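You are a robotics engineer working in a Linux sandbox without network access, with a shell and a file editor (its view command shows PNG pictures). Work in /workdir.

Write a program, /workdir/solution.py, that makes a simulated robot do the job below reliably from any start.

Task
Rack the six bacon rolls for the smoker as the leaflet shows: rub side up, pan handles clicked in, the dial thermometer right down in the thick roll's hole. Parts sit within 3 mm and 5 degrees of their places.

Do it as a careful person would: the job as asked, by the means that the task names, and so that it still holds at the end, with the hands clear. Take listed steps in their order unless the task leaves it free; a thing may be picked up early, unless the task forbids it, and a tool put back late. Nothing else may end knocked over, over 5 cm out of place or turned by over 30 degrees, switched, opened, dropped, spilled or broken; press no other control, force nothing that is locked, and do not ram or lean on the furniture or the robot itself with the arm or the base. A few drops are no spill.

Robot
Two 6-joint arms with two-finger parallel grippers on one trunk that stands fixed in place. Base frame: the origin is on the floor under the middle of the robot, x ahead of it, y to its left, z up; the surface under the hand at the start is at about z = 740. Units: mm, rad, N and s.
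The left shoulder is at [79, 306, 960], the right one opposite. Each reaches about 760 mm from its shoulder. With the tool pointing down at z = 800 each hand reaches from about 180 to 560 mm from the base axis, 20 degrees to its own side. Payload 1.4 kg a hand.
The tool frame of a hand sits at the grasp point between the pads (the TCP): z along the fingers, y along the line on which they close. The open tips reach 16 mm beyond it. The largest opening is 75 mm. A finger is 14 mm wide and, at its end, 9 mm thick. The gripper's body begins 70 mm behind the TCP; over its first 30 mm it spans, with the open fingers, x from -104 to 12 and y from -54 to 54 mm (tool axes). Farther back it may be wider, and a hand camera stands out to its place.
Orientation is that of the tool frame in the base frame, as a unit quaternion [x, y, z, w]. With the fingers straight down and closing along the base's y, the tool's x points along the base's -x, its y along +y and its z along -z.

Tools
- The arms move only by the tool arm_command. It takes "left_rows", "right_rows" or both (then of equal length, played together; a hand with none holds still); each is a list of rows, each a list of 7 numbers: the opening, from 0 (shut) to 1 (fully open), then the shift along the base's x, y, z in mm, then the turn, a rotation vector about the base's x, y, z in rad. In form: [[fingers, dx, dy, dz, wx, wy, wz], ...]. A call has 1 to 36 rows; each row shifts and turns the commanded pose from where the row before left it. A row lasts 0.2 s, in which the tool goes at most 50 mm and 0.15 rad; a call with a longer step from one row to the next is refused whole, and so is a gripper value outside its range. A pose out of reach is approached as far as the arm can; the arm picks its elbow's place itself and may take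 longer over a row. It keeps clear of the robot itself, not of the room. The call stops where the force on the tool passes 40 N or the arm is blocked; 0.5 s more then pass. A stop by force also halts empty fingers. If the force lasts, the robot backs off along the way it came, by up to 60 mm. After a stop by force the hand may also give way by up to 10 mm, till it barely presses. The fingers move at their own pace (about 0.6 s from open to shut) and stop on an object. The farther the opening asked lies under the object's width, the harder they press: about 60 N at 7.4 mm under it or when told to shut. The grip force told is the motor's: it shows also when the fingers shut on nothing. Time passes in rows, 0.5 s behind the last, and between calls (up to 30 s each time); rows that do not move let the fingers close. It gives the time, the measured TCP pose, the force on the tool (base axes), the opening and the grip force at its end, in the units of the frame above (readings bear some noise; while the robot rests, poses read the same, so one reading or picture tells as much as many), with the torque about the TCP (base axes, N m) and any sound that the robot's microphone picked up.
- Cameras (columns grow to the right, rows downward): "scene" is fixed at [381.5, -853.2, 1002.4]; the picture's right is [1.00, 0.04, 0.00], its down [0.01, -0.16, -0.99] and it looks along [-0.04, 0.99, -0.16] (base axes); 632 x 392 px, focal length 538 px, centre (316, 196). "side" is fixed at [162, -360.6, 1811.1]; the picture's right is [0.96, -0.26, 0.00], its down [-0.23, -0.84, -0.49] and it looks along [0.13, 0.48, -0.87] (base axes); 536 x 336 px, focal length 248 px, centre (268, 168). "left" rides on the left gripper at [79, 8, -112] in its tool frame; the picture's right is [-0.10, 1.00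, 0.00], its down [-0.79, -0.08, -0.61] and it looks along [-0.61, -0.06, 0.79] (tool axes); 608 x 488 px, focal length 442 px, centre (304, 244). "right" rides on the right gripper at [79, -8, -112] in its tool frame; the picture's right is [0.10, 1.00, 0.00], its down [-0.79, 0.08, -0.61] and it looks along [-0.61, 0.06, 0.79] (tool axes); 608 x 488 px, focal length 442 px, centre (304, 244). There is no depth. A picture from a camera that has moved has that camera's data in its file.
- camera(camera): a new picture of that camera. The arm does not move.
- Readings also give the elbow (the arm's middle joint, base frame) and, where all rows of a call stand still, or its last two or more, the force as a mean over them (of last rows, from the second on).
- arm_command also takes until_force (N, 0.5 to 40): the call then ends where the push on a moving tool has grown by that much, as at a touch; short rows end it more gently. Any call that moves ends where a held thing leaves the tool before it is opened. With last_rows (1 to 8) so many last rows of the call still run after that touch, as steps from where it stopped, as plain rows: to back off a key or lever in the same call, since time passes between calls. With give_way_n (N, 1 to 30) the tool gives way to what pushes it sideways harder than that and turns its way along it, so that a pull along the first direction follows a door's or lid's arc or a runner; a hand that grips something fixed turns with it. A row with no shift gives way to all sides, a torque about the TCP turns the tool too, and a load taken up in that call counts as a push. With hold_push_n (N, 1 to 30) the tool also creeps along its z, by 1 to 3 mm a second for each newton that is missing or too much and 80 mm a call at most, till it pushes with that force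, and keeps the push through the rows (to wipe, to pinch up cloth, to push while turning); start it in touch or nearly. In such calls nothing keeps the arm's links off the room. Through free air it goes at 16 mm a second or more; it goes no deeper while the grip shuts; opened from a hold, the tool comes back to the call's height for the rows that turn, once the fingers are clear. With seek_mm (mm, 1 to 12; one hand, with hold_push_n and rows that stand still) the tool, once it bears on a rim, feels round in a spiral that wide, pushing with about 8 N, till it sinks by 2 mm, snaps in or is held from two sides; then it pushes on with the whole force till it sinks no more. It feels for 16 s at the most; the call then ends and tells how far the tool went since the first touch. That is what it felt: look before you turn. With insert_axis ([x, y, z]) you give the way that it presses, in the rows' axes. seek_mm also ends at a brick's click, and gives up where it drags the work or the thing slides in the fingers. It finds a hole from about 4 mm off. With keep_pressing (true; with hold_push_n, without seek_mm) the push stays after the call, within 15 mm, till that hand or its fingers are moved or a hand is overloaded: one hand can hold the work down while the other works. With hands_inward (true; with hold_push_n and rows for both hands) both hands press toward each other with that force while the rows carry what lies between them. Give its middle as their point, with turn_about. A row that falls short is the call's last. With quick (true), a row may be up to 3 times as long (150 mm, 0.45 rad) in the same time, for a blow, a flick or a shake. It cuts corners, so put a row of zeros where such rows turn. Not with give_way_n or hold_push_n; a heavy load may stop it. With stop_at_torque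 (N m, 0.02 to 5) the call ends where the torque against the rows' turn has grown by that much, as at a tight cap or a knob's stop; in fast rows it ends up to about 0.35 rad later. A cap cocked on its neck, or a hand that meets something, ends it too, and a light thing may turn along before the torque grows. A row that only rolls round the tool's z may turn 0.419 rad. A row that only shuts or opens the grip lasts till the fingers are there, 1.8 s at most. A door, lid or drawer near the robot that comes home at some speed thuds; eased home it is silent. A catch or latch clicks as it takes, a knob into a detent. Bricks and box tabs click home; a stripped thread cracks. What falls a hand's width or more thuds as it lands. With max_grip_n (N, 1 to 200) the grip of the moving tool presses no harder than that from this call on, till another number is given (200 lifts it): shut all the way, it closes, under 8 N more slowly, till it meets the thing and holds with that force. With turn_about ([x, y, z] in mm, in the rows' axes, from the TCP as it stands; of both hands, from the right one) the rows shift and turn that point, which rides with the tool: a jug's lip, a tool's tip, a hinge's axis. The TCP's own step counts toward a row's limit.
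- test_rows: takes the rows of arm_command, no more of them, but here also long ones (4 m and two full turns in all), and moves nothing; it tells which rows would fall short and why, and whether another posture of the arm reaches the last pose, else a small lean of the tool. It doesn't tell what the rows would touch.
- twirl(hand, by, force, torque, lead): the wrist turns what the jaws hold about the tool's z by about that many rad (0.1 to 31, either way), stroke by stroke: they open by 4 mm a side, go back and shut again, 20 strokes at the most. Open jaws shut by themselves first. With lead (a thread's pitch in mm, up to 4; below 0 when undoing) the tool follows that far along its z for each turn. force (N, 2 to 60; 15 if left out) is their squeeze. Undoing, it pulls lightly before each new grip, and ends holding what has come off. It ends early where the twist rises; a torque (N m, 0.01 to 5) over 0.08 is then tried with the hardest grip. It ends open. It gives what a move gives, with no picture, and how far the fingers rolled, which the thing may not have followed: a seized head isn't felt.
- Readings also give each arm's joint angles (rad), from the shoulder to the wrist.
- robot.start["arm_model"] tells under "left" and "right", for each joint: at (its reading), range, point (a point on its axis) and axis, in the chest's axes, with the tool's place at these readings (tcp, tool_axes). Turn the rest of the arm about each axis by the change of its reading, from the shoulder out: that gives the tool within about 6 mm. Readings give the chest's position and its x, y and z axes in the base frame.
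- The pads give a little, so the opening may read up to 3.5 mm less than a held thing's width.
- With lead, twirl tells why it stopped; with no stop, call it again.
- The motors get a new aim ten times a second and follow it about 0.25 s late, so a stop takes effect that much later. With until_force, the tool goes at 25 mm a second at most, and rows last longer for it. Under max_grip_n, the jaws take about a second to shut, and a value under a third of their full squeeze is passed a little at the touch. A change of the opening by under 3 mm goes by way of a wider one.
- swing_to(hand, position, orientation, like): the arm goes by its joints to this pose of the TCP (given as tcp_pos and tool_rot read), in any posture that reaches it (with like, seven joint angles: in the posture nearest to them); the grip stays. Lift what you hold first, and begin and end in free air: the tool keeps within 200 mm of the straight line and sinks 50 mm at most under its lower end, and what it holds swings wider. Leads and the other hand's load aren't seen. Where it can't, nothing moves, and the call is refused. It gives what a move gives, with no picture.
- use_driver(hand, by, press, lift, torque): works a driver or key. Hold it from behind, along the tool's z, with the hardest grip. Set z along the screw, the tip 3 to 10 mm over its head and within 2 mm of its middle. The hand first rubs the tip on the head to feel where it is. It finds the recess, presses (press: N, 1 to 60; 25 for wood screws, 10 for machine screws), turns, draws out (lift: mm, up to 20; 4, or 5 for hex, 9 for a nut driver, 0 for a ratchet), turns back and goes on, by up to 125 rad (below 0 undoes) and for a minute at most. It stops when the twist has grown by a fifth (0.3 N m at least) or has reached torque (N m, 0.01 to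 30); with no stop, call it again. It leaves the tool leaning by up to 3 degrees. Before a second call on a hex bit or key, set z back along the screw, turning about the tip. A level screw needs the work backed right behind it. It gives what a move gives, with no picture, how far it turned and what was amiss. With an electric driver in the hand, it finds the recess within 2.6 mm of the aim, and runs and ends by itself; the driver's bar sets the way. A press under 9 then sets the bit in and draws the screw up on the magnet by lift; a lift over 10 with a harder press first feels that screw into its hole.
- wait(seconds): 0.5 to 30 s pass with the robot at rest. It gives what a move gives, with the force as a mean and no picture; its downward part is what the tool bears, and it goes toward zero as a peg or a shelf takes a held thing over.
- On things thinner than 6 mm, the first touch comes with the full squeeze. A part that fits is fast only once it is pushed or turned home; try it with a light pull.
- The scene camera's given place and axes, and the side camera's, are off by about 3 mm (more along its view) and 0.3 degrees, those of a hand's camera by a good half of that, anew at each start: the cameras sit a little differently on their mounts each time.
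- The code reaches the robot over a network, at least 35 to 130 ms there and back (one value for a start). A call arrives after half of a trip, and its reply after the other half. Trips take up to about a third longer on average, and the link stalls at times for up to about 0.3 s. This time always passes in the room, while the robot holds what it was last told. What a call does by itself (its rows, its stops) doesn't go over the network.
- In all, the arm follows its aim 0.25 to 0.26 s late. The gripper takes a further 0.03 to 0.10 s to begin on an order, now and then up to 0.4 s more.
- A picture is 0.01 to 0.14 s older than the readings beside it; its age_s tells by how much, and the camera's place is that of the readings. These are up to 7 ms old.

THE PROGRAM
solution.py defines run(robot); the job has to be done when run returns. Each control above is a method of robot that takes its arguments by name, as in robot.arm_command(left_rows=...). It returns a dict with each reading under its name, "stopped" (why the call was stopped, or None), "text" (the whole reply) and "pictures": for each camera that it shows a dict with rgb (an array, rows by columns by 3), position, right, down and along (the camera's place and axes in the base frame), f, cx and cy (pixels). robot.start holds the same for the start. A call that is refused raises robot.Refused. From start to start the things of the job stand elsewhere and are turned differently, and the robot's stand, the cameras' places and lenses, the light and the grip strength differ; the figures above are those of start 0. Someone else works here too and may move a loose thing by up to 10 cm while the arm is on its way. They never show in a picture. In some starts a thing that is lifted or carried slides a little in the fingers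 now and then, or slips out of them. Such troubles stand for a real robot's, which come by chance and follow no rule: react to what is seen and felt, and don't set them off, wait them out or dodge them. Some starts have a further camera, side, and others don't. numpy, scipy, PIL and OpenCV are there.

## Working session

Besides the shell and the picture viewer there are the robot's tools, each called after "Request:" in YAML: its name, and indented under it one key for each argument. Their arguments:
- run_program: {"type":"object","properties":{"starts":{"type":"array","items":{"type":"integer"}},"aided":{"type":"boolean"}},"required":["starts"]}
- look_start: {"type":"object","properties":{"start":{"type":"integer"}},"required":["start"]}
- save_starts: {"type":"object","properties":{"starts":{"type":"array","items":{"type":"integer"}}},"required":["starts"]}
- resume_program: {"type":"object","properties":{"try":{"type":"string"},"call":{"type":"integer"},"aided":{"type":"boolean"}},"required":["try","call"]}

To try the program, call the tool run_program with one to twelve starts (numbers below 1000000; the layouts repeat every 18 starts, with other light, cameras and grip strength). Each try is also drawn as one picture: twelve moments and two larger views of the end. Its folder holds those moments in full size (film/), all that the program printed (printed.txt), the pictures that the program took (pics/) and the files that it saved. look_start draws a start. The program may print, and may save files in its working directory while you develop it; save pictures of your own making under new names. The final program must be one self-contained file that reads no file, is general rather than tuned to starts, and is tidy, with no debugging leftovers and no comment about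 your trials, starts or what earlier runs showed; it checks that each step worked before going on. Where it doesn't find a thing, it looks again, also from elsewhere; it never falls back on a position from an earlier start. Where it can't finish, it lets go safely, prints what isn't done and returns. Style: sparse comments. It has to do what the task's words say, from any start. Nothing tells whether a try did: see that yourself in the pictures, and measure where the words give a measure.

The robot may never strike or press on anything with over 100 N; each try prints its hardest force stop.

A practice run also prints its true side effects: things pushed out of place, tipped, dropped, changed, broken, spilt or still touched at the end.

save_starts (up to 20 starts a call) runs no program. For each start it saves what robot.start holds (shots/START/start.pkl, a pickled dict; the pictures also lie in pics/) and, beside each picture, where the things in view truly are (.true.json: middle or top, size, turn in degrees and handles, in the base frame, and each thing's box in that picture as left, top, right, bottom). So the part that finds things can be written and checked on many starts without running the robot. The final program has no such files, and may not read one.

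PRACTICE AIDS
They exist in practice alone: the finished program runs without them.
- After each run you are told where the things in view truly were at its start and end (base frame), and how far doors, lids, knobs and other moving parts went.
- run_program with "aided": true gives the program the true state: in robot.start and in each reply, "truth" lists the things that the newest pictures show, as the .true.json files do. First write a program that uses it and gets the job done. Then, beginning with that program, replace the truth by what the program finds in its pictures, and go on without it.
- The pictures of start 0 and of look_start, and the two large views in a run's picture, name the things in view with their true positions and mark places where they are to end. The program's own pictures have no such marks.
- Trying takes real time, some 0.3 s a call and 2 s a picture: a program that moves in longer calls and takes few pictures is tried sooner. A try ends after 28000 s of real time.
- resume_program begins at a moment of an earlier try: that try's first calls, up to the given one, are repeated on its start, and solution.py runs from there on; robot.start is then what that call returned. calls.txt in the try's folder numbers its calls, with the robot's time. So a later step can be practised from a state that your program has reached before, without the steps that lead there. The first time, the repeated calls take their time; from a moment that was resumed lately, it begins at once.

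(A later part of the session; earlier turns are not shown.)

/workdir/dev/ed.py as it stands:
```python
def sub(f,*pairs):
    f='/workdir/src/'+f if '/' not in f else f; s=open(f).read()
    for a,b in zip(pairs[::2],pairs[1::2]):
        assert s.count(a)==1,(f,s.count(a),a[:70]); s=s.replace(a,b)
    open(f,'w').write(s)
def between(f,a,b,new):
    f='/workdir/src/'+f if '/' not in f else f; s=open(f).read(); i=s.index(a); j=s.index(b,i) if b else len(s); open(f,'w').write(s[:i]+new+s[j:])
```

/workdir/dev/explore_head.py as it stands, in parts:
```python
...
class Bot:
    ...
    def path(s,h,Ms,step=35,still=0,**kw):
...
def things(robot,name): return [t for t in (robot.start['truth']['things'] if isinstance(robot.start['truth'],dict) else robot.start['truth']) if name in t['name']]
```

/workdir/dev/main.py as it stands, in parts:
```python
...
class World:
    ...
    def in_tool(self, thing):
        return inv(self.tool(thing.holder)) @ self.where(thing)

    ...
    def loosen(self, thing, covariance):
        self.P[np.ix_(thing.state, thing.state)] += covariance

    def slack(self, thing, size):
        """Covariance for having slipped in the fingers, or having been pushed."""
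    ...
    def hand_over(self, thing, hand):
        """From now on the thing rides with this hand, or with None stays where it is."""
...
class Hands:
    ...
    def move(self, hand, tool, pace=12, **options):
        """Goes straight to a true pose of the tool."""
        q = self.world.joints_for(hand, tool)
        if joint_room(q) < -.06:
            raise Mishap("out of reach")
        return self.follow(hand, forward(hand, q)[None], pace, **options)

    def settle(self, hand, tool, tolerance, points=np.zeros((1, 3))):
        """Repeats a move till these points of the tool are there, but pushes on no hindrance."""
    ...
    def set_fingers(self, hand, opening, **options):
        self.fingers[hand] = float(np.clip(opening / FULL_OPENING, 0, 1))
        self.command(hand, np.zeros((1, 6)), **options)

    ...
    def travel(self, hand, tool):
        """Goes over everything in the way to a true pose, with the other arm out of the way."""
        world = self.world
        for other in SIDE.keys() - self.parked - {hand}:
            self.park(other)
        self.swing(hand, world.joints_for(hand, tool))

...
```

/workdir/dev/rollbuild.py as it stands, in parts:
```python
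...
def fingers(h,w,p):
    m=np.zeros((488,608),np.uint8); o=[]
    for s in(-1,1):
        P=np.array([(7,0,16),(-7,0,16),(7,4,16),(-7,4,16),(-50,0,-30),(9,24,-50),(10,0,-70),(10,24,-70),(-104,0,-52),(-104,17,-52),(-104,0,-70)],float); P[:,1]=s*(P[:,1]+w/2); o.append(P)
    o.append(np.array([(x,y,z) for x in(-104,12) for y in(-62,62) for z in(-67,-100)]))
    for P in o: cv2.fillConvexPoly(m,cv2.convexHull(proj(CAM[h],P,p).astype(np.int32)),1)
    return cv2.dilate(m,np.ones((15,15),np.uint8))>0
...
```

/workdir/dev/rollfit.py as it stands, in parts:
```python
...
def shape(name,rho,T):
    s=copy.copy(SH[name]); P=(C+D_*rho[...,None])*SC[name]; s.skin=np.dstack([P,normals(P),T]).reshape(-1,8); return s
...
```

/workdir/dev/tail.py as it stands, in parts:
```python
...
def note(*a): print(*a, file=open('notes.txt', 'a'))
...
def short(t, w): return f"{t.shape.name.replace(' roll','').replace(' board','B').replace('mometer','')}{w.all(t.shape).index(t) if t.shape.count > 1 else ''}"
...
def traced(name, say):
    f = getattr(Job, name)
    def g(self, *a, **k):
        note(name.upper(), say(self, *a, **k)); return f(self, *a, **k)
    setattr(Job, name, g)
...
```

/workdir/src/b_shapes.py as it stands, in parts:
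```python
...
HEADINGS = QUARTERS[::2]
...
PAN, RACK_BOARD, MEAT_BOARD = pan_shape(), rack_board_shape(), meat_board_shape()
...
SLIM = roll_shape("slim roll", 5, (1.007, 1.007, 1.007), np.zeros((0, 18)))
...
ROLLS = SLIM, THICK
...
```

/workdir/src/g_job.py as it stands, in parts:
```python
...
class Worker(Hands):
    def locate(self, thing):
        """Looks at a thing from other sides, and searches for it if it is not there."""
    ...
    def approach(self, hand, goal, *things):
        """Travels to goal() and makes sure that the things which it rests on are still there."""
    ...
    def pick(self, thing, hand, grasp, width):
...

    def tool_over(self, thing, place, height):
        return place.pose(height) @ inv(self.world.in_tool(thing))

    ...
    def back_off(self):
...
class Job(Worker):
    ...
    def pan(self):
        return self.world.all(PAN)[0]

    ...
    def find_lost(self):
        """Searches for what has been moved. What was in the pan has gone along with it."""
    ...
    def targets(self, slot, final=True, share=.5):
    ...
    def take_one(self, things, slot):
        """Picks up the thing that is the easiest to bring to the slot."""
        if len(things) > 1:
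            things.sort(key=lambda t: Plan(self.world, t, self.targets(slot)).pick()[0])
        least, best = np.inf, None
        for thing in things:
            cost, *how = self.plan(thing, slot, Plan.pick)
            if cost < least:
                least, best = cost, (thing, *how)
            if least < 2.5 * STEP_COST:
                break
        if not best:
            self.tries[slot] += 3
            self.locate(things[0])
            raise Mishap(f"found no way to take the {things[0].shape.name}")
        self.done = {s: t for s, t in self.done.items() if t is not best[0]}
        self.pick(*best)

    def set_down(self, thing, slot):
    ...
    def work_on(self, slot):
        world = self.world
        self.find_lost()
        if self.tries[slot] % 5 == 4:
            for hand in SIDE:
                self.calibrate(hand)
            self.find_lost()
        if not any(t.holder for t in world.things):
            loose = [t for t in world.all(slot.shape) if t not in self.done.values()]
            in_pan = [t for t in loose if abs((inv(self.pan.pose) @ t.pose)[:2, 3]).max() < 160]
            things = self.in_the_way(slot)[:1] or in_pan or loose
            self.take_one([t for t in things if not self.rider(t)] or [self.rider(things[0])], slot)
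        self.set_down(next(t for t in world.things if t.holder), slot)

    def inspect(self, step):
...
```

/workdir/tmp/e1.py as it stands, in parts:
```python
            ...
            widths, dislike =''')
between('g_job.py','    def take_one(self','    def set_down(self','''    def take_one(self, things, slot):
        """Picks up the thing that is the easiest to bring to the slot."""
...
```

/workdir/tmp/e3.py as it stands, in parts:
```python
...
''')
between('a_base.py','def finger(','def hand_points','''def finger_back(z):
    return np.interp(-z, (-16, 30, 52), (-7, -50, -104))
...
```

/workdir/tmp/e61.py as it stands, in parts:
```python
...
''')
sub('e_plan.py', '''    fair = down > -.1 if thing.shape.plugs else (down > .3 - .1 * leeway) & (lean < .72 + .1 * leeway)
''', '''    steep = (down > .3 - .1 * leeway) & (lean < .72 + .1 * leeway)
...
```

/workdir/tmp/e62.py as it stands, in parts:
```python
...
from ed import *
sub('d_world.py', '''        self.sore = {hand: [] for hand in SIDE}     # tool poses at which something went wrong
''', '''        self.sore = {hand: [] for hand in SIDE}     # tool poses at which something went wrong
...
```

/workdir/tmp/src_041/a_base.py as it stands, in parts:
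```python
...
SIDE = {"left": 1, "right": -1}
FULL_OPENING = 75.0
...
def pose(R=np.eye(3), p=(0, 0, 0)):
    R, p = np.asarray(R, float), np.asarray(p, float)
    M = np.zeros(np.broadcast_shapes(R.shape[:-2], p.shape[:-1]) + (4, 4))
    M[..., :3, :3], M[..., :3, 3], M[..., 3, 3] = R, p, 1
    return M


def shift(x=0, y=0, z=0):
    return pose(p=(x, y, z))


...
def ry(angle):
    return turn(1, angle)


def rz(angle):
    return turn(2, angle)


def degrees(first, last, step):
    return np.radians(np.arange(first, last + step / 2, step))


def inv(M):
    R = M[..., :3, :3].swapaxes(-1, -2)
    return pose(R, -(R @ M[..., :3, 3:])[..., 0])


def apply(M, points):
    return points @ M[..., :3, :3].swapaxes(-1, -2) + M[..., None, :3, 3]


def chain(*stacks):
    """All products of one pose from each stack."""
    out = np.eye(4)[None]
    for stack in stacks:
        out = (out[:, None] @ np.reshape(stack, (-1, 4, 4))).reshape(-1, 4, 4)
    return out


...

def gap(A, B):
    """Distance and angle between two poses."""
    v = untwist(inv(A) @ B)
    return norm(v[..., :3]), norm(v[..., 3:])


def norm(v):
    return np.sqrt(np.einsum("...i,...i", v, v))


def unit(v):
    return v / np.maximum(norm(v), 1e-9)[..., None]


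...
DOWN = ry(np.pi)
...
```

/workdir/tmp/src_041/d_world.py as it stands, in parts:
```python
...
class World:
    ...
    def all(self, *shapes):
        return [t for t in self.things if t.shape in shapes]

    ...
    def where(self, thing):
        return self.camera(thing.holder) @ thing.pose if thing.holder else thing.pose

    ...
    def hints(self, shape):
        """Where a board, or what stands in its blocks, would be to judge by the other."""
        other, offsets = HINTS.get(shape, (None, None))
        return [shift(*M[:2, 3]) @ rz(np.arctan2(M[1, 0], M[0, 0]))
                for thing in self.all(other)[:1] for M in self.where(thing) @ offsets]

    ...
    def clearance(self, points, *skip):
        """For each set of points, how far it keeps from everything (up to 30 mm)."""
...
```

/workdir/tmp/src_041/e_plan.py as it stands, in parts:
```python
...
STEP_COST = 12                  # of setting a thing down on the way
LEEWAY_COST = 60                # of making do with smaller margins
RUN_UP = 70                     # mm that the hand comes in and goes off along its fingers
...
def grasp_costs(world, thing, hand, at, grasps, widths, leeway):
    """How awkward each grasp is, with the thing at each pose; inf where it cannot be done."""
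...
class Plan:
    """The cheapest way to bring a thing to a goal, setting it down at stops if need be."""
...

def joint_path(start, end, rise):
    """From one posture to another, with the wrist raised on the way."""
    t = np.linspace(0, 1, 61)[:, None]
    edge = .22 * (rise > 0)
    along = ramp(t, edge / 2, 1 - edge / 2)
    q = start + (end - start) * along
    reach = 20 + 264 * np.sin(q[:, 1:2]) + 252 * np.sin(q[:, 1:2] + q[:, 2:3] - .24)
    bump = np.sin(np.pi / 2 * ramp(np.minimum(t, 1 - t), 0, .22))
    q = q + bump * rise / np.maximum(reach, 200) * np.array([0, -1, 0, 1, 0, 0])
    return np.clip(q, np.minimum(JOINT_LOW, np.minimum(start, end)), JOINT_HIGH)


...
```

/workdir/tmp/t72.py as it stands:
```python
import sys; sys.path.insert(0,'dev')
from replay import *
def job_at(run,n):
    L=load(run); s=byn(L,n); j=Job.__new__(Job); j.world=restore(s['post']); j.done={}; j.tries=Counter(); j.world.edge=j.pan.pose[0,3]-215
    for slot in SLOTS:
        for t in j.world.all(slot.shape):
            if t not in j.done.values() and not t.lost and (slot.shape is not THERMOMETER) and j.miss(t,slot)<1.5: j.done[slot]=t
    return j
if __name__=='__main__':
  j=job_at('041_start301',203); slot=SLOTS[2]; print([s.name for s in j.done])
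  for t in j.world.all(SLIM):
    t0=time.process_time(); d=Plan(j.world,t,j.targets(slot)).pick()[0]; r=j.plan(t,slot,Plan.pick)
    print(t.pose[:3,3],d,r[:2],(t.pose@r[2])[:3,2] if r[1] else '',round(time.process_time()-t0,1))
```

```bash
cd /workdir && cat > tmp/e2.py <<'E'
import sys; sys.path.insert(0,'dev')
from ed import *
sub('e_plan.py','''def joint_path(start, end, rise):''','''PUSHES = chain(shift(-76, 0, 8), rz(degrees(-25, 25, 25)),
               [*ry(-degrees(0, 45, 15)) @ rz(np.pi) @ DOWN, *ry(-degrees(25, 35, 10)) @ DOWN])


def nudges(world, roll):
    """Ways to push a hemmed-in roll along its length: gain, hand, tool pose and shift."""
    def cost_at(M):
        return min(Plan(world, roll, []).costs(M[None]).min(), LEEWAY_COST)

    now = cost_at(roll.pose)
    for frame in shift(z=roll.pose[2, 3]) @ level(roll.pose) @ HEADINGS:
        for way in np.outer((25, 40, 55), frame[:3, 0]):
            there = pose(p=way) @ roll.pose
            if world.clearance(apply(there, roll.shape.hull)[None], roll) < -7:
                break
            ends, gain = frame @ [np.eye(4), shift(norm(way) + 18)], now - cost_at(there)
            for hand in SIDE:
                costs = grasp_costs(world, roll, hand, ends, PUSHES, np.full(len(PUSHES), -8), 0)
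                k = costs.sum(0).argmin()
                yield gain - costs[:, k].sum(), roll, hand, frame @ PUSHES[k], way


def joint_path(start, end, rise):''')
sub('a_base.py','''def gap(A, B):''','''def level(M):
    """A pose's place and heading on the floor."""
    return shift(*M[:2, 3]) @ rz(np.arctan2(M[1, 0], M[0, 0]))


def gap(A, B):''')
sub('d_world.py','''        return [shift(*M[:2, 3]) @ rz(np.arctan2(M[1, 0], M[0, 0]))
                for thing in self.all(other)[:1] for M in self.where(thing) @ offsets]''','''        return [level(M) for thing in self.all(other)[:1] for M in self.where(thing) @ offsets]''')
sub('g_job.py','''    def tool_over(self''','''    def nudge(self, roll, hand, tool, way):
        """Pushes a roll along with shut fingers."""
        grasp = inv(roll.pose) @ tool
        self.fingers[hand], self.last_goal = 0, (hand, tool)
        self.approach(hand, lambda: roll.pose @ grasp @ shift(z=-RUN_UP), roll)
        self.settle(hand, roll.pose @ grasp, 2.5)
        roll.lost = True
        self.move(hand, pose(p=way + 18 * unit(way)) @ roll.pose @ grasp, pace=4, until_force=12)
        self.move(hand, pose(p=-8 * unit(way)) @ self.world.tool(hand) @ shift(z=-RUN_UP), pace=8)
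        self.set_fingers(hand, FULL_OPENING)

    def tool_over(self''',
'''        if len(things) > 1:
            things.sort(key=lambda t: Plan(self.world, t, self.targets(slot)).pick()[0])
        least, best = np.inf, None
''','''        def effort(thing):
            return (min(Plan(self.world, thing, self.targets(slot)).pick()[0], LEEWAY_COST)
                    + gap(thing.pose, self.pan.pose)[0] / 40)

        if len(things) > 1:
            things.sort(key=effort)
        least, best = np.inf, None
''',
'''        if not best:
            self.tries[slot] += 3
''','''        if least > LEEWAY_COST:
            ways = [way for t in things if t.shape in ROLLS for way in nudges(self.world, t)]
            gain, *how = max(ways, key=lambda way: way[0], default=[0])
            if gain > STEP_COST:
                return self.nudge(*how)
        if not best:
            self.tries[slot] += 3
''','        self.pick(*best)\n','        return self.pick(*best)\n',
'''        self.set_down(next(t for t in world.things if t.holder), slot)
''','''        if held := next((t for t in world.things if t.holder), None):
            self.set_down(held, slot)
''')
E
python tmp/e2.py && cat > tmp/t73.py <<'E'
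import sys; sys.path.insert(0,'tmp')
from t72 import *
j=job_at('041_start301',203)
for t in j.world.all(SLIM):
    t0=time.process_time(); print(t.pose[:3,3])
    for g,r,h,tool,way in nudges(j.world,t): print('   ',round(g,1),h,tool[:3,3],tool[:3,2],way)
    print(round(time.process_time()-t0,1))
E
python tmp/t73.py
```

```text
[468.69 260.75 766.93]
    -3.9 left [392.69 259.57 774.93] [ 0.42  0.01 -0.91] [25.    0.39  0.  ]
    -inf right [392.69 259.57 774.93] [-0.  0. -1.] [25.    0.39  0.  ]
    51.9 left [392.69 259.57 774.93] [ 0.42  0.01 -0.91] [40.    0.62  0.  ]
    -inf right [392.69 259.57 774.93] [-0.  0. -1.] [40.    0.62  0.  ]
    55.0 left [392.69 259.57 774.93] [ 0.42  0.01 -0.91] [54.99  0.86  0.  ]
    -inf right [392.69 259.57 774.93] [-0.  0. -1.] [54.99  0.86  0.  ]
    -inf left [544.68 261.93 774.93] [ 0. -0. -1.] [-25.    -0.39   0.  ]
    -inf right [544.68 261.93 774.93] [ 0. -0. -1.] [-25.    -0.39   0.  ]
    -inf left [544.68 261.93 774.93] [ 0. -0. -1.] [-40.    -0.62   0.  ]
    -inf right [544.68 261.93 774.93] [ 0. -0. -1.] [-40.    -0.62   0.  ]
0.7
[460.16 218.49 770.94]
    -3.7 left [384.37 224.09 778.94] [ 0.4   0.15 -0.91] [24.93 -1.84  0.  ]
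    -inf right [384.37 224.09 778.94] [-0.  0. -1.] [24.93 -1.84  0.  ]
    -3.1 left [384.37 224.09 778.94] [ 0.4   0.15 -0.91] [39.89 -2.95  0.  ]
    -inf right [384.37 224.09 778.94] [-0.  0. -1.] [39.89 -2.95  0.  ]
    -2.8 left [384.37 224.09 778.94] [ 0.4   0.15 -0.91] [54.85 -4.06  0.  ]
    -inf right [384.37 224.09 778.94] [-0.  0. -1.] [54.85 -4.06  0.  ]
    -inf left [535.96 212.88 778.94] [ 0. -0. -1.] [-24.93   1.84   0.  ]
    -inf right [535.96 212.88 778.94] [ 0. -0. -1.] [-24.93   1.84   0.  ]
    -inf left [535.96 212.88 778.94] [ 0. -0. -1.] [-39.89   2.95   0.  ]
    -inf right [535.96 212.88 778.94] [ 0. -0. -1.] [-39.89   2.95   0.  ]
0.7
[463.15 176.57 767.47]
    -1.5 left [387.38 182.46 775.47] [ 0.37 -0.21 -0.91] [24.92 -1.94  0.  ]
    -4.5 right [387.38 182.46 775.47] [ 0.54  0.2  -0.82] [24.92 -1.94  0.  ]
    -inf left [538.93 170.69 775.47] [ 0. -0. -1.] [-24.92   1.94   0.  ]
    -inf right [538.93 170.69 775.47] [ 0. -0. -1.] [-24.92   1.94   0.  ]
    -inf left [538.93 170.69 775.47] [ 0. -0. -1.] [-39.88   3.1    0.  ]
    -inf right [538.93 170.69 775.47] [ 0. -0. -1.] [-39.88   3.1    0.  ]
0.5
[329.74 268.14 767.5 ]
    -inf left [254.05 275.   775.5 ] [-0.  0. -1.] [24.9  -2.26  0.  ]
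    -inf right [254.05 275.   775.5 ] [-0.  0. -1.] [24.9  -2.26  0.  ]
    -inf left [254.05 275.   775.5 ] [-0.  0. -1.] [39.84 -3.61  0.  ]
    -inf right [254.05 275.   775.5 ] [-0.  0. -1.] [39.84 -3.61  0.  ]
    -inf left [405.43 261.28 775.5 ] [ 0. -0. -1.] [-24.9    2.26   0.  ]
    -inf right [405.43 261.28 775.5 ] [ 0. -0. -1.] [-24.9    2.26   0.  ]
    -inf left [405.43 261.28 775.5 ] [ 0. -0. -1.] [-39.84   3.61   0.  ]
    -inf right [405.43 261.28 775.5 ] [ 0. -0. -1.] [-39.84   3.61   0.  ]
    -inf left [405.43 261.28 775.5 ] [ 0. -0. -1.] [-54.78   4.97   0.  ]
    -inf right [405.43 261.28 775.5 ] [ 0. -0. -1.] [-54.78   4.97   0.  ]
0.6
[322.5  211.05 773.44]
    -inf left [398.48 209.12 781.44] [ 0. -0. -1.] [-24.99   0.63   0.  ]
    -inf right [398.48 209.12 781.44] [ 0. -0. -1.] [-24.99   0.63   0.  ]
    -inf left [398.48 209.12 781.44] [ 0. -0. -1.] [-39.99   1.01   0.  ]
    -inf right [398.48 209.12 781.44] [ 0. -0. -1.] [-39.99   1.01   0.  ]
    -inf left [398.48 209.12 781.44] [ 0. -0. -1.] [-54.98   1.39   0.  ]
    -inf right [398.48 209.12 781.44] [ 0. -0. -1.] [-54.98   1.39   0.  ]
    -inf left [246.52 212.97 781.44] [-0.  0. -1.] [24.99 -0.63  0.  ]
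    -inf right [246.52 212.97 781.44] [-0.  0. -1.] [24.99 -0.63  0.  ]
    -inf left [246.52 212.97 781.44] [-0.  0. -1.] [39.99 -1.01  0.  ]
    -inf right [246.52 212.97 781.44] [-0.  0. -1.] [39.99 -1.01  0.  ]
0.6
```

```bash
cd /workdir && cat > tmp/e3.py <<'E'
import sys; sys.path.insert(0,'dev')
from ed import *
between('g_job.py','    def nudge(self','    def tool_over(self','''    def nudge(self, roll, hand, tool, way):
        """Pushes a roll along with shut fingers."""
        world, grasp = self.world, inv(roll.pose) @ tool
        self.fingers[hand], self.last_goal = 0, (hand, tool)
        self.approach(hand, lambda: roll.pose @ grasp @ shift(z=-RUN_UP), roll)
        self.settle(hand, roll.pose @ grasp, 2.5)
        roll.pose = pose(p=way) @ roll.pose
        world.loosen(roll, world.slack(roll, 3))
        self.move(hand, pose(p=SHORT_OF * unit(way)) @ roll.pose @ grasp, pace=4, until_force=12)
        self.move(hand, pose(p=-8 * unit(way)) @ world.tool(hand) @ shift(z=-RUN_UP), pace=8)
        self.set_fingers(hand, FULL_OPENING)
        self.locate(roll)

''')
sub('e_plan.py','shift(norm(way) + 18)], now - cost_at(there)','shift(norm(way) + SHORT_OF)], now - cost_at(there)',
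'''PUSHES = chain(shift(-76, 0, 8), rz(degrees(-25, 25, 25)),''','''SHORT_OF = 18                   # mm behind a roll at which the fingers come down to push it
PUSHES = chain(shift(-58 - SHORT_OF, 0, 8), rz(degrees(-25, 25, 25)),''',
'gain, hand, tool pose and shift','gain, roll, hand, tool and shift')
E
python tmp/e3.py && cat >> dev/tail.py <<'E'
traced('nudge', lambda s, t, h, tool, way: f'{short(t, s.world)} {h} at {t.pose[:3, 3]} by {way} z={tool[:3, 2].round(2).tolist()}')
E
cat > tmp/mess.py <<'E'

_finish = Job.finish
def finish(self):
    w = self.world; rng = np.random.default_rng(int(self.robot.start['pictures']['left']['rgb'].sum()) % 100000); moved = []
    for k in range(2):
        try:
            self.find_lost()
            cand = [t for t in w.all(SLIM) if t not in moved]; rng.shuffle(cand)
            for t in cand:
                here = Plan(w, t, []).costs(t.pose[None])[0]; n = len(SLIM.grasps)
                if here[:n].min() < 8: break
            g = here[:n].argmin(); self.pick(t, 'left', SLIM.grasps[g], SLIM.widths[g])
            others = [u for u in w.all(*ROLLS) if u is not t and u not in moved]
            for _ in range(200):
                u = others[rng.integers(len(others))]
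                M = shift(z=u.pose[2, 3] + rng.uniform(42, 70)) @ level(u.pose) @ shift(rng.normal() * 10, rng.choice([-1, 1]) * rng.uniform(30, 50)) @ rz(rng.normal() * .15) @ HEADINGS[rng.integers(2)]
                if grasp_costs(w, t, 'left', M[None], inv(w.in_tool(t))[None], np.array([44]), 0).min() < 20 and (abs((inv(w.all(MEAT_BOARD)[0].pose) @ M)[:2, 3]) < (150, 100)).all(): break
            self.travel('left', M @ inv(w.in_tool(t))); note('DROP', w.where(t)[:3, 3]); w.hand_over(t, None); self.set_fingers('left', 75); t.lost = True; moved += [t, u]
            self.back_off(); w.sore['left'].clear()
        except Mishap: self.back_off()
    _finish(self)
Job.finish = finish
E
python dev/build.py dev/tail.py tmp/mess.py && awk 'length>100' src/*.py
```

```text
(no output)
```

Request:
run_program:
  starts: [310,311,312,313,314,315]
  aided: true

```text
start 310: the program ran to its end; ended at 1582 s after 1042 calls; force stops 0; side effects: none; picture: runs/042_start310/film.png
truly, at the start (base frame, mm): blue drip pan middle [365.0, 42.0, 755.0], turned -90.0 degrees; wire cradle rack middle [279.0, -311.0, 763.0], turned -89.0 degrees; wire cradle rack middle [417.0, -308.0, 763.0], turned -89.0 degrees; slim bacon roll middle [285.0, 416.0, 768.0], turned -70.0 degrees; slim bacon roll middle [276.0, 342.0, 768.0], turned -92.0 degrees; slim bacon roll middle [281.0, 260.0, 768.0], turned -88.0 degrees; slim bacon roll middle [415.0, 262.0, 768.0], turned -91.0 degrees; slim bacon roll middle [415.0, 341.0, 768.0], turned -86.0 degrees; thick bacon roll middle [417.0, 424.0, 773.0], turned -90.0 degrees; dial meat thermometer middle [515.0, 256.0, 798.0], turned -89.0 degrees; red pan handle middle [511.0, -230.0, 795.0], turned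 1.0 degrees; red pan handle middle [515.0, -380.0, 795.0], turned 1.0 degrees; rack board middle [377.0, -309.0, 758.0], turned -89.0 degrees; white meat board middle [378.0, 344.0, 780.0], turned -89.0 degrees
truly, at the end (base frame, mm): blue drip pan middle [365.0, 42.0, 755.0], turned -90.0 degrees; wire cradle rack middle [305.0, 43.0, 757.0], turned 90.0 degrees; wire cradle rack middle [426.0, 43.0, 757.0], turned -90.0 degrees; slim bacon roll middle [427.0, 42.0, 776.0], turned -90.0 degrees; slim bacon roll middle [425.0, 120.0, 776.0], turned -90.0 degrees; slim bacon roll middle [427.0, -37.0, 776.0], turned -90.0 degrees; slim bacon roll middle [305.0, 120.0, 776.0], turned -90.0 degrees; slim bacon roll middle [305.0, -34.0, 776.0], turned -89.0 degrees; thick bacon roll middle [305.0, 42.0, 781.0], turned -90.0 degrees; dial meat thermometer middle [304.0, 42.0, 810.0], turned 156.0 degrees; red pan handle middle [365.0, 181.0, 789.0], turned 90.0 degrees; red pan handle middle [496.0, -373.0, 778.0], turned -179.0 degrees; white meat board middle [378.0, 344.0, 780.0], turned -89.0 degrees; rack board middle [377.0, -309.0, 758.0], turned -89.0 degrees
truly, parts that move: brown takeout box right front ear turns from 90 (shut) to 0 (open) degrees: -0 at the start, -0 to -0 on the way, -0 at the end; brown takeout box front wall turns from 90 (shut) to 0 (open) degrees: 0 at the start, 0 to 0 on the way, 0 at the end; brown takeout box right outer wall turns from 90 (shut) to 0 (open) degrees: 0 at the start, 0 to 0 on the way, 0 at the end
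near rack: the rack is gone
far right roll: it does not sit right
far middle roll: it does not sit right
near right roll: the hand met something
right handle: the handle does not go down
right handle: the handle does not go down
right handle: the handle does not go down
right handle: the handle does not go down
right handle: the handle does not go down
right handle: the rack board has moved
right handle: the handle does not go down
right handle: the handle does not go down
right handle: the handle does not go down
right handle: the handle does not go down
right handle: the handle does not go down
right handle: the handle does not go down
right handle: the handle does not go down
right handle: the handle does not go down
Stopped: too many tries. Not done: right handle

start 311: the program ran to its end; ended at 1190 s after 569 calls; force stops 0; side effects: none; picture: runs/042_start311/film.png
truly, at the start (base frame, mm): blue drip pan middle [365.0, -58.0, 755.0], turned -90.0 degrees; wire cradle rack middle [279.0, -406.0, 763.0], turned -88.0 degrees; wire cradle rack middle [416.0, -401.0, 763.0], turned -88.0 degrees; slim bacon roll middle [298.0, 426.0, 764.0], turned -43.0 degrees; slim bacon roll middle [306.0, 281.0, 768.0], turned -93.0 degrees; slim bacon roll middle [308.0, 199.0, 768.0], turned -89.0 degrees; slim bacon roll middle [442.0, 198.0, 768.0], turned -92.0 degrees; slim bacon roll middle [445.0, 277.0, 768.0], turned -87.0 degrees; thick bacon roll middle [493.0, 426.0, 769.0], turned 125.0 degrees; dial meat thermometer middle [542.0, 189.0, 798.0], turned -90.0 degrees; red pan handle middle [510.0, -323.0, 795.0], turned 2.0 degrees; red pan handle middle [515.0, -473.0, 795.0], turned 2.0 degrees; rack board middle [376.0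, -403.0, 758.0], turned -88.0 degrees; white meat board middle [408.0, 280.0, 780.0], turned -90.0 degrees
truly, at the end (base frame, mm): blue drip pan middle [365.0, -58.0, 755.0], turned -90.0 degrees; wire cradle rack middle [304.0, -57.0, 757.0], turned 90.0 degrees; wire cradle rack middle [425.0, -58.0, 757.0], turned -90.0 degrees; slim bacon roll middle [306.0, 20.0, 776.0], turned -90.0 degrees; slim bacon roll middle [426.0, -137.0, 776.0], turned -90.0 degrees; slim bacon roll middle [426.0, 19.0, 776.0], turned -90.0 degrees; slim bacon roll middle [306.0, -136.0, 776.0], turned -90.0 degrees; slim bacon roll middle [427.0, -58.0, 776.0], turned -90.0 degrees; thick bacon roll middle [306.0, -57.0, 781.0], turned -90.0 degrees; dial meat thermometer middle [305.0, -57.0, 810.0], turned -75.0 degrees; red pan handle middle [365.0, 81.0, 789.0], turned -90.0 degrees; red pan handle middle [365.0, -197.0, 789.0], turned -90.0 degrees; rack board middle [376.0, -403.0, 758.0], turned -88.0 degrees; white meat board middle [408.0, 280.0, 780.0], turned -90.0 degrees
truly, parts that move: brown takeout box left front ear turns from 90 (shut) to 0 (open) degrees: -0 at the start, -0 to -0 on the way, -0 at the end; brown takeout box front wall turns from 90 (shut) to 0 (open) degrees: 0 at the start, 0 to 0 on the way, 0 at the end; brown takeout box right inner wall turns from 90 (shut) to 0 (open) degrees: 0 at the start, 0 to 0 on the way, 0 at the end; brown takeout box right front ear turns from 90 (shut) to 0 (open) degrees: -0 at the start, -0 to -0 on the way, -0 at the end
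far right roll: it does not sit right
near right roll: the hand met something
near right roll: the hand met something
near right roll: the hand met something
near right roll: it does not sit right
near rack: it is out of place

start 312: the program ran to its end; ended at 864 s after 452 calls; force stops 0; side effects: none; picture: runs/042_start312/film.png
truly, at the start (base frame, mm): blue drip pan middle [415.0, 92.0, 755.0], turned -90.0 degrees; wire cradle rack middle [319.0, -214.0, 763.0], turned -94.0 degrees; wire cradle rack middle [457.0, -223.0, 763.0], turned -94.0 degrees; slim bacon roll middle [330.0, 492.0, 768.0], turned -91.0 degrees; slim bacon roll middle [324.0, 410.0, 768.0], turned -96.0 degrees; slim bacon roll middle [323.0, 328.0, 768.0], turned -92.0 degrees; slim bacon roll middle [457.0, 322.0, 768.0], turned -95.0 degrees; slim bacon roll middle [463.0, 401.0, 768.0], turned -90.0 degrees; thick bacon roll middle [518.0, 523.0, 773.0], turned -4.0 degrees; dial meat thermometer middle [557.0, 310.0, 798.0], turned -93.0 degrees; red pan handle middle [558.0, -154.0, 795.0], turned -4.0 degrees; red pan handle middle [548.0, -304.0, 795.0], turned -4.0 degrees; white meat board middle [426.0, 406.0, 780.0], turned -93.0 degrees; rack board middle [417.0, -220.0, 758.0], turned -94.0 degrees
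truly, at the end (base frame, mm): blue drip pan middle [415.0, 92.0, 755.0], turned -90.0 degrees; wire cradle rack middle [355.0, 93.0, 757.0], turned -90.0 degrees; wire cradle rack middle [476.0, 92.0, 757.0], turned -90.0 degrees; slim bacon roll middle [475.0, 92.0, 776.0], turned -90.0 degrees; slim bacon roll middle [474.0, 168.0, 776.0], turned -90.0 degrees; slim bacon roll middle [355.0, 170.0, 776.0], turned -90.0 degrees; slim bacon roll middle [476.0, 14.0, 776.0], turned -90.0 degrees; slim bacon roll middle [355.0, 15.0, 776.0], turned -90.0 degrees; thick bacon roll middle [355.0, 92.0, 781.0], turned -90.0 degrees; dial meat thermometer middle [354.0, 91.0, 810.0], turned 150.0 degrees; red pan handle middle [415.0, -47.0, 789.0], turned 90.0 degrees; red pan handle middle [415.0, 231.0, 789.0], turned 90.0 degrees; white meat board middle [426.0, 406.0, 780.0], turned -93.0 degrees; rack board middle [417.0, -220.0, 758.0], turned -94.0 degrees
far left roll: the pan has moved
near left roll: the slim roll is gone
thick roll: it is out of place

start 313: the program ran to its end; ended at 976 s after 419 calls; force stops 0; side effects: none; picture: runs/042_start313/film.png
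truly, at the start (base frame, mm): blue drip pan middle [365.0, -58.0, 755.0], turned -90.0 degrees; wire cradle rack middle [271.0, -401.0, 763.0], turned -90.0 degrees; wire cradle rack middle [409.0, -401.0, 763.0], turned -90.0 degrees; slim bacon roll middle [279.0, 406.0, 766.0], turned -179.0 degrees; slim bacon roll middle [262.0, 268.0, 768.0], turned -91.0 degrees; slim bacon roll middle [268.0, 186.0, 768.0], turned -87.0 degrees; slim bacon roll middle [402.0, 191.0, 768.0], turned -90.0 degrees; slim bacon roll middle [401.0, 270.0, 768.0], turned -85.0 degrees; thick bacon roll middle [401.0, 353.0, 773.0], turned -89.0 degrees; dial meat thermometer middle [502.0, 187.0, 798.0], turned -88.0 degrees; red pan handle middle [506.0, -327.0, 795.0], turned 0.0 degrees; red pan handle middle [505.0, -477.0, 795.0], turned 0.0 degrees; rack board middle [369.0, -401.0, 758.0], turned -90.0 degrees; white meat board middle [364.0, 272.0, 780.0], turned -88.0 degrees
truly, at the end (base frame, mm): blue drip pan middle [365.0, -58.0, 755.0], turned -90.0 degrees; wire cradle rack middle [304.0, -57.0, 757.0], turned 90.0 degrees; wire cradle rack middle [425.0, -59.0, 757.0], turned -90.0 degrees; slim bacon roll middle [427.0, -58.0, 776.0], turned -90.0 degrees; slim bacon roll middle [305.0, -134.0, 776.0], turned -91.0 degrees; slim bacon roll middle [425.0, 19.0, 776.0], turned -91.0 degrees; slim bacon roll middle [305.0, 21.0, 776.0], turned -90.0 degrees; slim bacon roll middle [424.0, -136.0, 776.0], turned -90.0 degrees; thick bacon roll middle [305.0, -57.0, 781.0], turned -90.0 degrees; dial meat thermometer middle [303.0, -58.0, 810.0], turned 136.0 degrees; red pan handle middle [365.0, 81.0, 789.0], turned -91.0 degrees; red pan handle middle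 [365.0, -197.0, 789.0], turned -90.0 degrees; rack board middle [369.0, -401.0, 758.0], turned -90.0 degrees; white meat board middle [364.0, 272.0, 780.0], turned -88.0 degrees
far middle roll: it does not sit right
far middle roll: it does not sit right
far left roll: row 1 steps farther than a row can; nothing moved
far left roll: the hand met something
far left roll: the slim roll is gone
far left roll: the hand does not get there
far left roll: the slim roll is gone

start 314: the program ran to its end; ended at 429 s after 104 calls; force stops 0; side effects: none; picture: runs/042_start314/film.png
truly, at the start (base frame, mm): blue drip pan middle [465.0, -8.0, 755.0], turned -90.0 degrees; wire cradle rack middle [367.0, -349.0, 763.0], turned -88.0 degrees; wire cradle rack middle [504.0, -344.0, 763.0], turned -88.0 degrees; slim bacon roll middle [349.0, 398.0, 768.0], turned -94.0 degrees; slim bacon roll middle [355.0, 301.0, 768.0], turned -93.0 degrees; slim bacon roll middle [358.0, 219.0, 768.0], turned -89.0 degrees; slim bacon roll middle [492.0, 218.0, 768.0], turned -92.0 degrees; slim bacon roll middle [494.0, 297.0, 768.0], turned -87.0 degrees; thick bacon roll middle [538.0, 448.0, 769.0], turned -31.0 degrees; dial meat thermometer middle [592.0, 210.0, 798.0], turned -90.0 degrees; red pan handle middle [598.0, -267.0, 795.0], turned 2.0 degrees; red pan handle middle [603.0, -416.0, 795.0], turned 2.0 degrees; rack board middle [464.0, -346.0, 758.0], turned -88.0 degrees; white meat board middle [457.0, 300.0, 780.0], turned -90.0 degrees
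truly, at the end (base frame, mm): blue drip pan middle [465.0, -8.0, 755.0], turned -90.0 degrees; wire cradle rack middle [367.0, -349.0, 763.0], turned -88.0 degrees; wire cradle rack middle [504.0, -344.0, 763.0], turned -88.0 degrees; slim bacon roll middle [349.0, 398.0, 768.0], turned -94.0 degrees; slim bacon roll middle [355.0, 301.0, 768.0], turned -93.0 degrees; slim bacon roll middle [358.0, 219.0, 768.0], turned -89.0 degrees; slim bacon roll middle [492.0, 218.0, 768.0], turned -92.0 degrees; slim bacon roll middle [494.0, 297.0, 768.0], turned -87.0 degrees; thick bacon roll middle [538.0, 448.0, 769.0], turned -31.0 degrees; dial meat thermometer middle [592.0, 210.0, 798.0], turned -90.0 degrees; red pan handle middle [598.0, -267.0, 795.0], turned 2.0 degrees; red pan handle middle [603.0, -416.0, 795.0], turned 2.0 degrees; rack board middle [464.0, -346.0, 758.0], turned -88.0 degrees; white meat board middle [457.0, 300.0, 780.0], turned -90.0 degrees; smoker lid middle [61.0, 799.0, 872.0], turned to -0.0 degrees (shut 0.0, open 102.0)
truly, parts that move: smoker lid turns from 0 (shut) to 102 (open) degrees: -0 at the start, -0 to -0 on the way, -0 at the end; smoker chimney cap turns from 0 (shut) to 100 (open) degrees: 100 at the start, 100 to 100 on the way, 100 at the end
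Stopped: not found: thick roll. Not done: far rack, near rack, far right roll, far middle roll, far left roll, near right roll, near left roll, thick roll, thermometer, left handle, right handle

start 315: the program ran to its end; ended at 1056 s after 523 calls; force stops 0; side effects: none; picture: runs/042_start315/film.png
truly, at the start (base frame, mm): blue drip pan middle [465.0, -8.0, 755.0], turned -90.0 degrees; wire cradle rack middle [374.0, -340.0, 763.0], turned -93.0 degrees; wire cradle rack middle [511.0, -347.0, 763.0], turned -93.0 degrees; slim bacon roll middle [383.0, 428.0, 765.0], turned 124.0 degrees; slim bacon roll middle [378.0, 292.0, 768.0], turned -93.0 degrees; slim bacon roll middle [381.0, 210.0, 768.0], turned -89.0 degrees; slim bacon roll middle [515.0, 210.0, 768.0], turned -92.0 degrees; slim bacon roll middle [517.0, 289.0, 768.0], turned -87.0 degrees; thick bacon roll middle [520.0, 372.0, 773.0], turned -91.0 degrees; dial meat thermometer middle [615.0, 202.0, 798.0], turned -90.0 degrees; red pan handle middle [611.0, -277.0, 795.0], turned -3.0 degrees; red pan handle middle [604.0, -426.0, 795.0], turned -3.0 degrees; white meat board middle [480.0, 292.0, 780.0], turned -90.0 degrees
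truly, at the end (base frame, mm): blue drip pan middle [465.0, -8.0, 755.0], turned -90.0 degrees; wire cradle rack middle [404.0, -8.0, 757.0], turned 90.0 degrees; wire cradle rack middle [524.0, -9.0, 757.0], turned 90.0 degrees; slim bacon roll middle [524.0, 69.0, 776.0], turned -90.0 degrees; slim bacon roll middle [525.0, -85.0, 776.0], turned -90.0 degrees; slim bacon roll middle [525.0, -10.0, 776.0], turned -90.0 degrees; slim bacon roll middle [406.0, 70.0, 776.0], turned -90.0 degrees; slim bacon roll middle [404.0, -87.0, 776.0], turned -90.0 degrees; thick bacon roll middle [405.0, -9.0, 781.0], turned -90.0 degrees; dial meat thermometer middle [406.0, -10.0, 810.0], turned -104.0 degrees; red pan handle middle [465.0, 131.0, 789.0], turned 90.0 degrees; red pan handle middle [465.0, -147.0, 789.0], turned 90.0 degrees; rack board middle [471.0, -345.0, 758.0], turned -93.0 degrees; white meat board middle [489.0, 296.0, 780.0], turned -90.0 degrees; smoker lid middle [61.0, 799.0, 872.0], turned to -0.0 degrees (shut 0.0, open 102.0)
truly, parts that move: smoker lid turns from 0 (shut) to 102 (open) degrees: -0 at the start, -0 to -0 on the way, -0 at the end
far rack: the rack has moved
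far right roll: the slim roll slipped out
near left roll: the hand met something
near left roll: the hand met something
near left roll: the hand met something
near left roll: the hand met something
near left roll: the hand met something
near left roll: the hand met something
near left roll: the hand met something
near left roll: the hand met something
near left roll: the hand met something
```

```bash
cd /workdir && awk '/WORK_ON right handle/{f=1} f' runs/042_start310/notes.txt | cut -c1-230 | head -64
```

```text
WORK_ON right handle
PICK handle0 right w=18 at [ 516.5 -374.9  824.4] z=[-0.0, -0.0, -1.0] y=[-1.0, -0.02, 0.0]
 #400 r 0.1s handle0 0.91/0.5, rackB 0.98/0.5
 #402 r 0.2s handle0 0.89/0.6, rackB 0.98/0.4
 #404 r 0.1s handle0 0.85/0.6, rackB 0.94/0.2
 #408 r 0.2s handle0 0.83/0.6 (-0.4,-0.4,-0.9;0,0), rackB 0.95/0.3
PUT handle0 w=17.6 final=True at [367.8 -90.6 820. ] z=[-0.01, 0.0, -1.0] intool [0.1 0.8 6.3]
 #410 r 0.6s pan 0.80/0.1, slim0 0.86/0.4, slim2 0.87/1.0, thick 0.87/0.3, slim4 0.92/0.6, rack0 0.89/0.2, handle0 0.73/0.6** (-3.1,4.1,4.2;1,-6)
     m#411 [-0.5 -0.2 25.2  0.1  0.3 -0. ] F [1.3, 0.8, -1.0]
     m#412 [-0.5 -0.2 25.2  0.1  0.3 -0. ] F [0.9, 0.6, -0.7]
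     m#413 [-0.1 -0.4 25.4  0.1  0.   0.1] F [1.9, 1.2, -1.2]
 #414 r 0.6s pan 0.86/0.1, slim0 0.87/0.4, slim2 0.86/0.9, slim4 0.90/0.6, rack0 0.93/0.1, handle0 0.70/0.5** (-6.4,4.9,5.9;1,-6)
     m#415 [ 0.   0.1 25.4 -0.2  0.1  0.1] F [0.8, 0.5, -0.5]
 #416 r 0.5s pan 0.99/0.1, slim0 0.86/0.4, slim2 0.88/0.9, slim4 0.90/0.7, rack0 0.93/0.1, handle0 0.67/0.6** (-7.0,4.8,5.3;1,-11)
     m#417 [ 0.5  0.5 15.6  0.1  0.1  0.1] F [-1.1, -0.7, 1.1]
     m#418 [ 4.9 -0.7 -3.6 -0.1 -1.3  0.1] F [-0.6, -0.9, -0.6]
     m#419 [ 3.5 -0.9 -5.4 -0.2 -1.1  0.1] F [-0.5, -1.1, 7.5]
     m#420 [ 3.2 -0.8 -6.3 -0.4 -1.   0.2] F [1.1, -0.5, 12.8]
     m#421 [ 1.8 -0.7 29.9 -0.5 -0.5  0.1] F [0.2, 0.3, -0.6]
 #422 r 0.5s pan 0.99/0.1, slim0 0.84/0.3, slim2 0.89/0.9, slim4 0.88/0.7, rack0 0.93/0.1, handle0 0.60/0.5** (-1.3,6.2,1.3;0,-11)
     m#423 [-0.  -0.7 25.7  0.1  0.2 -0.3] F [0.9, 1.0, -1.0]
     m#424 [-0.1 -0.8 25.7  0.1  0.2 -0.3] F [0.8, 1.1, -0.4]
     m#425 [-0.6  1.  25.8 -0.1 -0.   0.3] F [-0.8, 0.5, -1.2]
     m#426 [-0.   0.3 25.6 -0.1 -0.1  0.2] F [-0.7, -0.5, 0.3]
 #427 r 0.6s pan 0.96/0.1, slim0 0.88/0.4, slim2 0.86/0.9, slim4 0.89/0.7, rack0 0.90/0.2, handle0 0.71/0.6** (-1.3,6.1,1.0;0,-10)
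     m#428 [-0.9  0.2 25.9  0.1  0.2  0.2] F [1.8, 1.3, -0.3]
     m#429 [-0.6 -0.  25.8  0.   0.1 -0. ] F [1.2, -0.3, -1.1]
 #430 r 0.5s pan 0.99/0.1, slim0 0.87/0.4, slim2 0.88/0.9, slim4 0.88/0.7, rack0 0.92/0.1
 #431 r 0.6s pan 0.99/0.1, slim0 0.87/0.4, slim2 0.86/0.9, slim4 0.88/0.7, rack0 0.92/0.1, handle0 0.60/0.6** (2.1,6.2,-0.7;-0,-8)
     m#432 [ 1.4  0.6 13.9  0.1 -0.5 -0.1] F [-0.7, -1.1, 0.0]
     m#433 [-0.9 -0.9 -1.3 -0.2  0.   0. ] F [-1.9, -0.3, 6.1]
     m#434 [-1.5 -1.1 -2.4 -0.2  0.3  0. ] F [-0.5, 0.5, 13.9]
     m#435 [-1.6  0.2 -4.   0.2  0.3 -0.1] F [-0.6, 1.0, 20.3]
     m#436 [ 0.2  0.8 28.2  0.4  0.  -0.1] F [0.4, -0.4, -1.9]
 #437 r 0.6s pan 0.80/0.1, slim0 0.85/0.4, slim2 0.86/0.9, slim4 0.90/0.6, rack0 0.92/0.2, handle0 0.69/0.6** (3.6,7.1,-2.9;-0,-10)
     m#438 [ 0.  -0.5 27.  -0.  -0.5 -0. ] F [-1.5, -1.3, -0.3]
     m#439 [ 0.3 -0.3 26.1 -0.  -0.3 -0. ] F [-1.7, 0.0, -0.2]
     m#440 [ 0.8  0.1 26.2 -0.  -0.1 -0. ] F [-1.3, -0.8, -1.0]
     m#441 [ 0.6  0.1 25.6 -0.2 -0.1 -0. ] F [-1.2, 0.8, 0.2]
 #442 r 0.6s pan 0.78/0.1, slim0 0.85/0.4, slim2 0.86/0.9, slim4 0.91/0.6, rack0 0.87/0.2
     m#443 [ 0.3 -0.2 25.3 -0.1 -0.1 -0. ] F [0.0, 0.1, 0.3]
 #444 r 0.7s pan 0.81/0.1, slim0 0.86/0.4, slim2 0.87/0.9, slim4 0.92/0.6, rack0 0.90/0.2, handle0 0.68/0.6** (-4.1,6.8,3.7;-1,-8)
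     m#445 [-1.1 -0.4 24.4  0.1  0.5  0.2] F [-1.9, -1.7, -1.3]
     m#446 [ 0.   0.2 25.   0.3  0.4  0.2] F [-1.3, -0.8, -1.9]
     m#447 [-0.4 -0.2 25.3  0.   0.1 -0.2] F [1.6, 1.1, -0.4]
 #448 r 0.5s slim0 0.86/0.4, slim2 0.87/0.9, slim4 0.87/0.7, rack0 0.93/0.1
     m#449 [ 0.6  0.6 14.4  0.1 -0.1 -0.2] F [0.4, -0.7, 0.2]
     m#450 [ 2.2  1.   1.1  0.1 -0.5 -0.1] F [-1.6, -1.5, 15.5]
     m#451 [ 3.   4.7 -1.7  1.2 -0.8 -0.1] F [0.7, 1.8, 13.9]
     m#452 [ 3.8 11.2 -5.7  2.6 -0.8 -0.2] F [-0.9, 1.6, 14.6]
     m#453 [-0.1  2.  28.1  0.1  0.1 -0.1] F [0.0, 0.6, -1.0]
 #454 r 0.6s pan 0.72/0.1, slim0 0.86/0.4, slim2 0.86/0.9, slim4 0.89/0.7, rack0 0.93/0.1, handle0 0.63/0.5** (0.6,16.1,-4.5;-1,-30)
MISHAP the handle does not go down
  => off [ 2.2  2.7 27.5  0.7  1.1 -0.1]
BACK_OFF 
WORK_ON right handle
PUT handle0 w=17.7 final=True at [368.2 -90.4 820. ] z=[0.17, -0.0, -0.98] intool [-0.3  0.6  9.1]
 #457 r 0.5s slim0 0.85/0.3, slim2 0.87/0.9, slim4 0.89/0.8, rack0 0.91/0.2, rackB 0.92/0.3
     m#458 [ 0.8 -0.3 26.6  0.  -0.1 -0. ] F [-0.3, 0.5, 0.2]
     m#459 [ 0.2 -0.3 25.7  0.  -0.1  0.1] F [0.5, -0.1, 0.1]
 #460 r 0.9s pan 0.98/0.1, slim0 0.87/0.4, slim2 0.87/0.9, slim4 0.87/0.7, rack0 0.92/0.1, handle0 0.63/0.5** (0.9,17.5,-5.0;-0,-30)
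     m#461 [ 0.2  0.3 25.9  0.2 -0.1  0.1] F [-1.8, -0.5, -0.5]
 #462 r 0.7s slim0 0.87/0.4, slim2 0.88/0.8, slim4 0.89/0.7, rack0 0.93/0.1
     m#463 [-1.  -0.7 25.   0.  -0.   0.2] F [-0.6, 0.8, -0.5]
```

```bash
cd /workdir && cut -c1-200 runs/042_start314/notes.txt | head -22
```

```text
 #4 l 0.3s pan 0.89/0.7*
 #6 l 0.2s pan 0.93/0.6**
 #8 l 0.2s pan 0.94/0.6**
 #10 l 4.3s pan 0.88/0.2, slim0 0.88/0.7** (3.2,1.1,-4.1;-0,1), slim1 0.89/1.0* (3.8,2.3,-4.6;0,1), slim2 0.88/1.0*, slim3 0.75/0.7** (42.6,159.7,-3.4;62,19), ther 0.84/0.5 (-1.7,2.0,1.9;0,2), meatB 0
 #12 l 2.5s slim1 0.87/0.4 (1.4,0.9,-0.8;-1,1), slim3 0.83/1.0** (37.3,153.9,2.9;60,18), meatB 0.99/0.2
 #14 l 2.1s pan 0.85/0.8**, slim0 0.91/0.7, slim1 0.94/1.0 (1.4,0.6,-1.0;-0,0), slim3 0.75/0.3 (37.8,154.6,1.8;60,18), meatB 0.87/0.3, slim4 0.90/0.8** (0.7,-0.2,-1.6;0,1)
 #16 l 0.2s slim3 0.77/1.0 (38.1,154.7,2.1;60,16), meatB 0.92/0.2
 #18 l 10.1s pan 0.88/0.4, slim0 0.90/0.8, slim1 0.91/1.0 (1.4,0.3,-1.0;-0,0), slim2 0.89/0.4, slim3 0.77/0.5* (40.2,153.8,2.2;60,15), meatB 0.97/0.6, slim4 0.87/0.5 (1.1,-0.7,-2.0;-0,0)
 #20 l 0.5s pan 0.99/0.0, slim0 0.89/1.0, slim1 0.88/0.9, slim2 0.81/0.4, ther 0.92/0.4, meatB 0.96/0.5, slim4 0.85/0.6
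 #22 l 12.4s pan 0.88/0.2, slim1 0.90/1.0, slim2 0.91/1.0, slim3 0.76/0.8 (40.4,154.6,1.9;61,13), meatB 0.99/0.6, slim4 0.90/1.0
 #24 l 0.6s slim0 0.88/0.5, slim1 0.88/0.4, slim2 0.78/0.4, slim3 0.77/1.0** (37.9,153.5,3.3;60,14), meatB 1.00/0.2, slim4 0.77/0.3
 #26 l 6.8s pan 0.92/0.6**, slim0 0.87/1.0, slim1 0.83/0.4, ther 0.90/0.5, meatB 0.98/0.4
 #28 l 0.8s pan 0.78/0.3, slim0 0.86/1.0, slim1 0.88/1.0, slim2 0.92/1.0, slim3 0.72/0.4 (37.9,153.5,3.7;60,14), ther 0.89/0.7, meatB 0.92/0.6, slim4 0.89/0.8
 #30 l 0.3s slim3 0.80/1.0 (38.2,153.4,3.6;60,14), meatB 0.99/0.2
 #32 l 13.9s pan 0.90/0.7**, slim0 0.87/0.8, slim1 0.88/0.9
 #34 l 8.2s pan 0.83/0.2, slim0 0.79/0.2, slim1 0.89/0.9, slim2 0.80/1.0, meatB 0.88/0.5, slim4 0.82/0.8*
 #36 l 0.4s pan 0.94/0.5, slim0 0.93/1.0, slim1 0.87/0.6, ther 0.90/0.8, meatB 0.95/0.5
 #38 l 0.4s slim3 0.80/1.0** (38.3,153.6,3.4;60,13), meatB 1.00/0.1
 #41 r 7.3s 
 #44 l 0.4s slim1 0.90/1.0, slim2 0.84/1.0, slim3 0.63/0.3 (38.4,153.6,3.5;59,13), meatB 0.99/0.2, slim4 0.85/1.0
 #47 r 14.3s 
 #50 l 0.3s slim2 0.92/0.7, slim3 0.75/0.7 (38.3,153.6,3.2;59,13)
```

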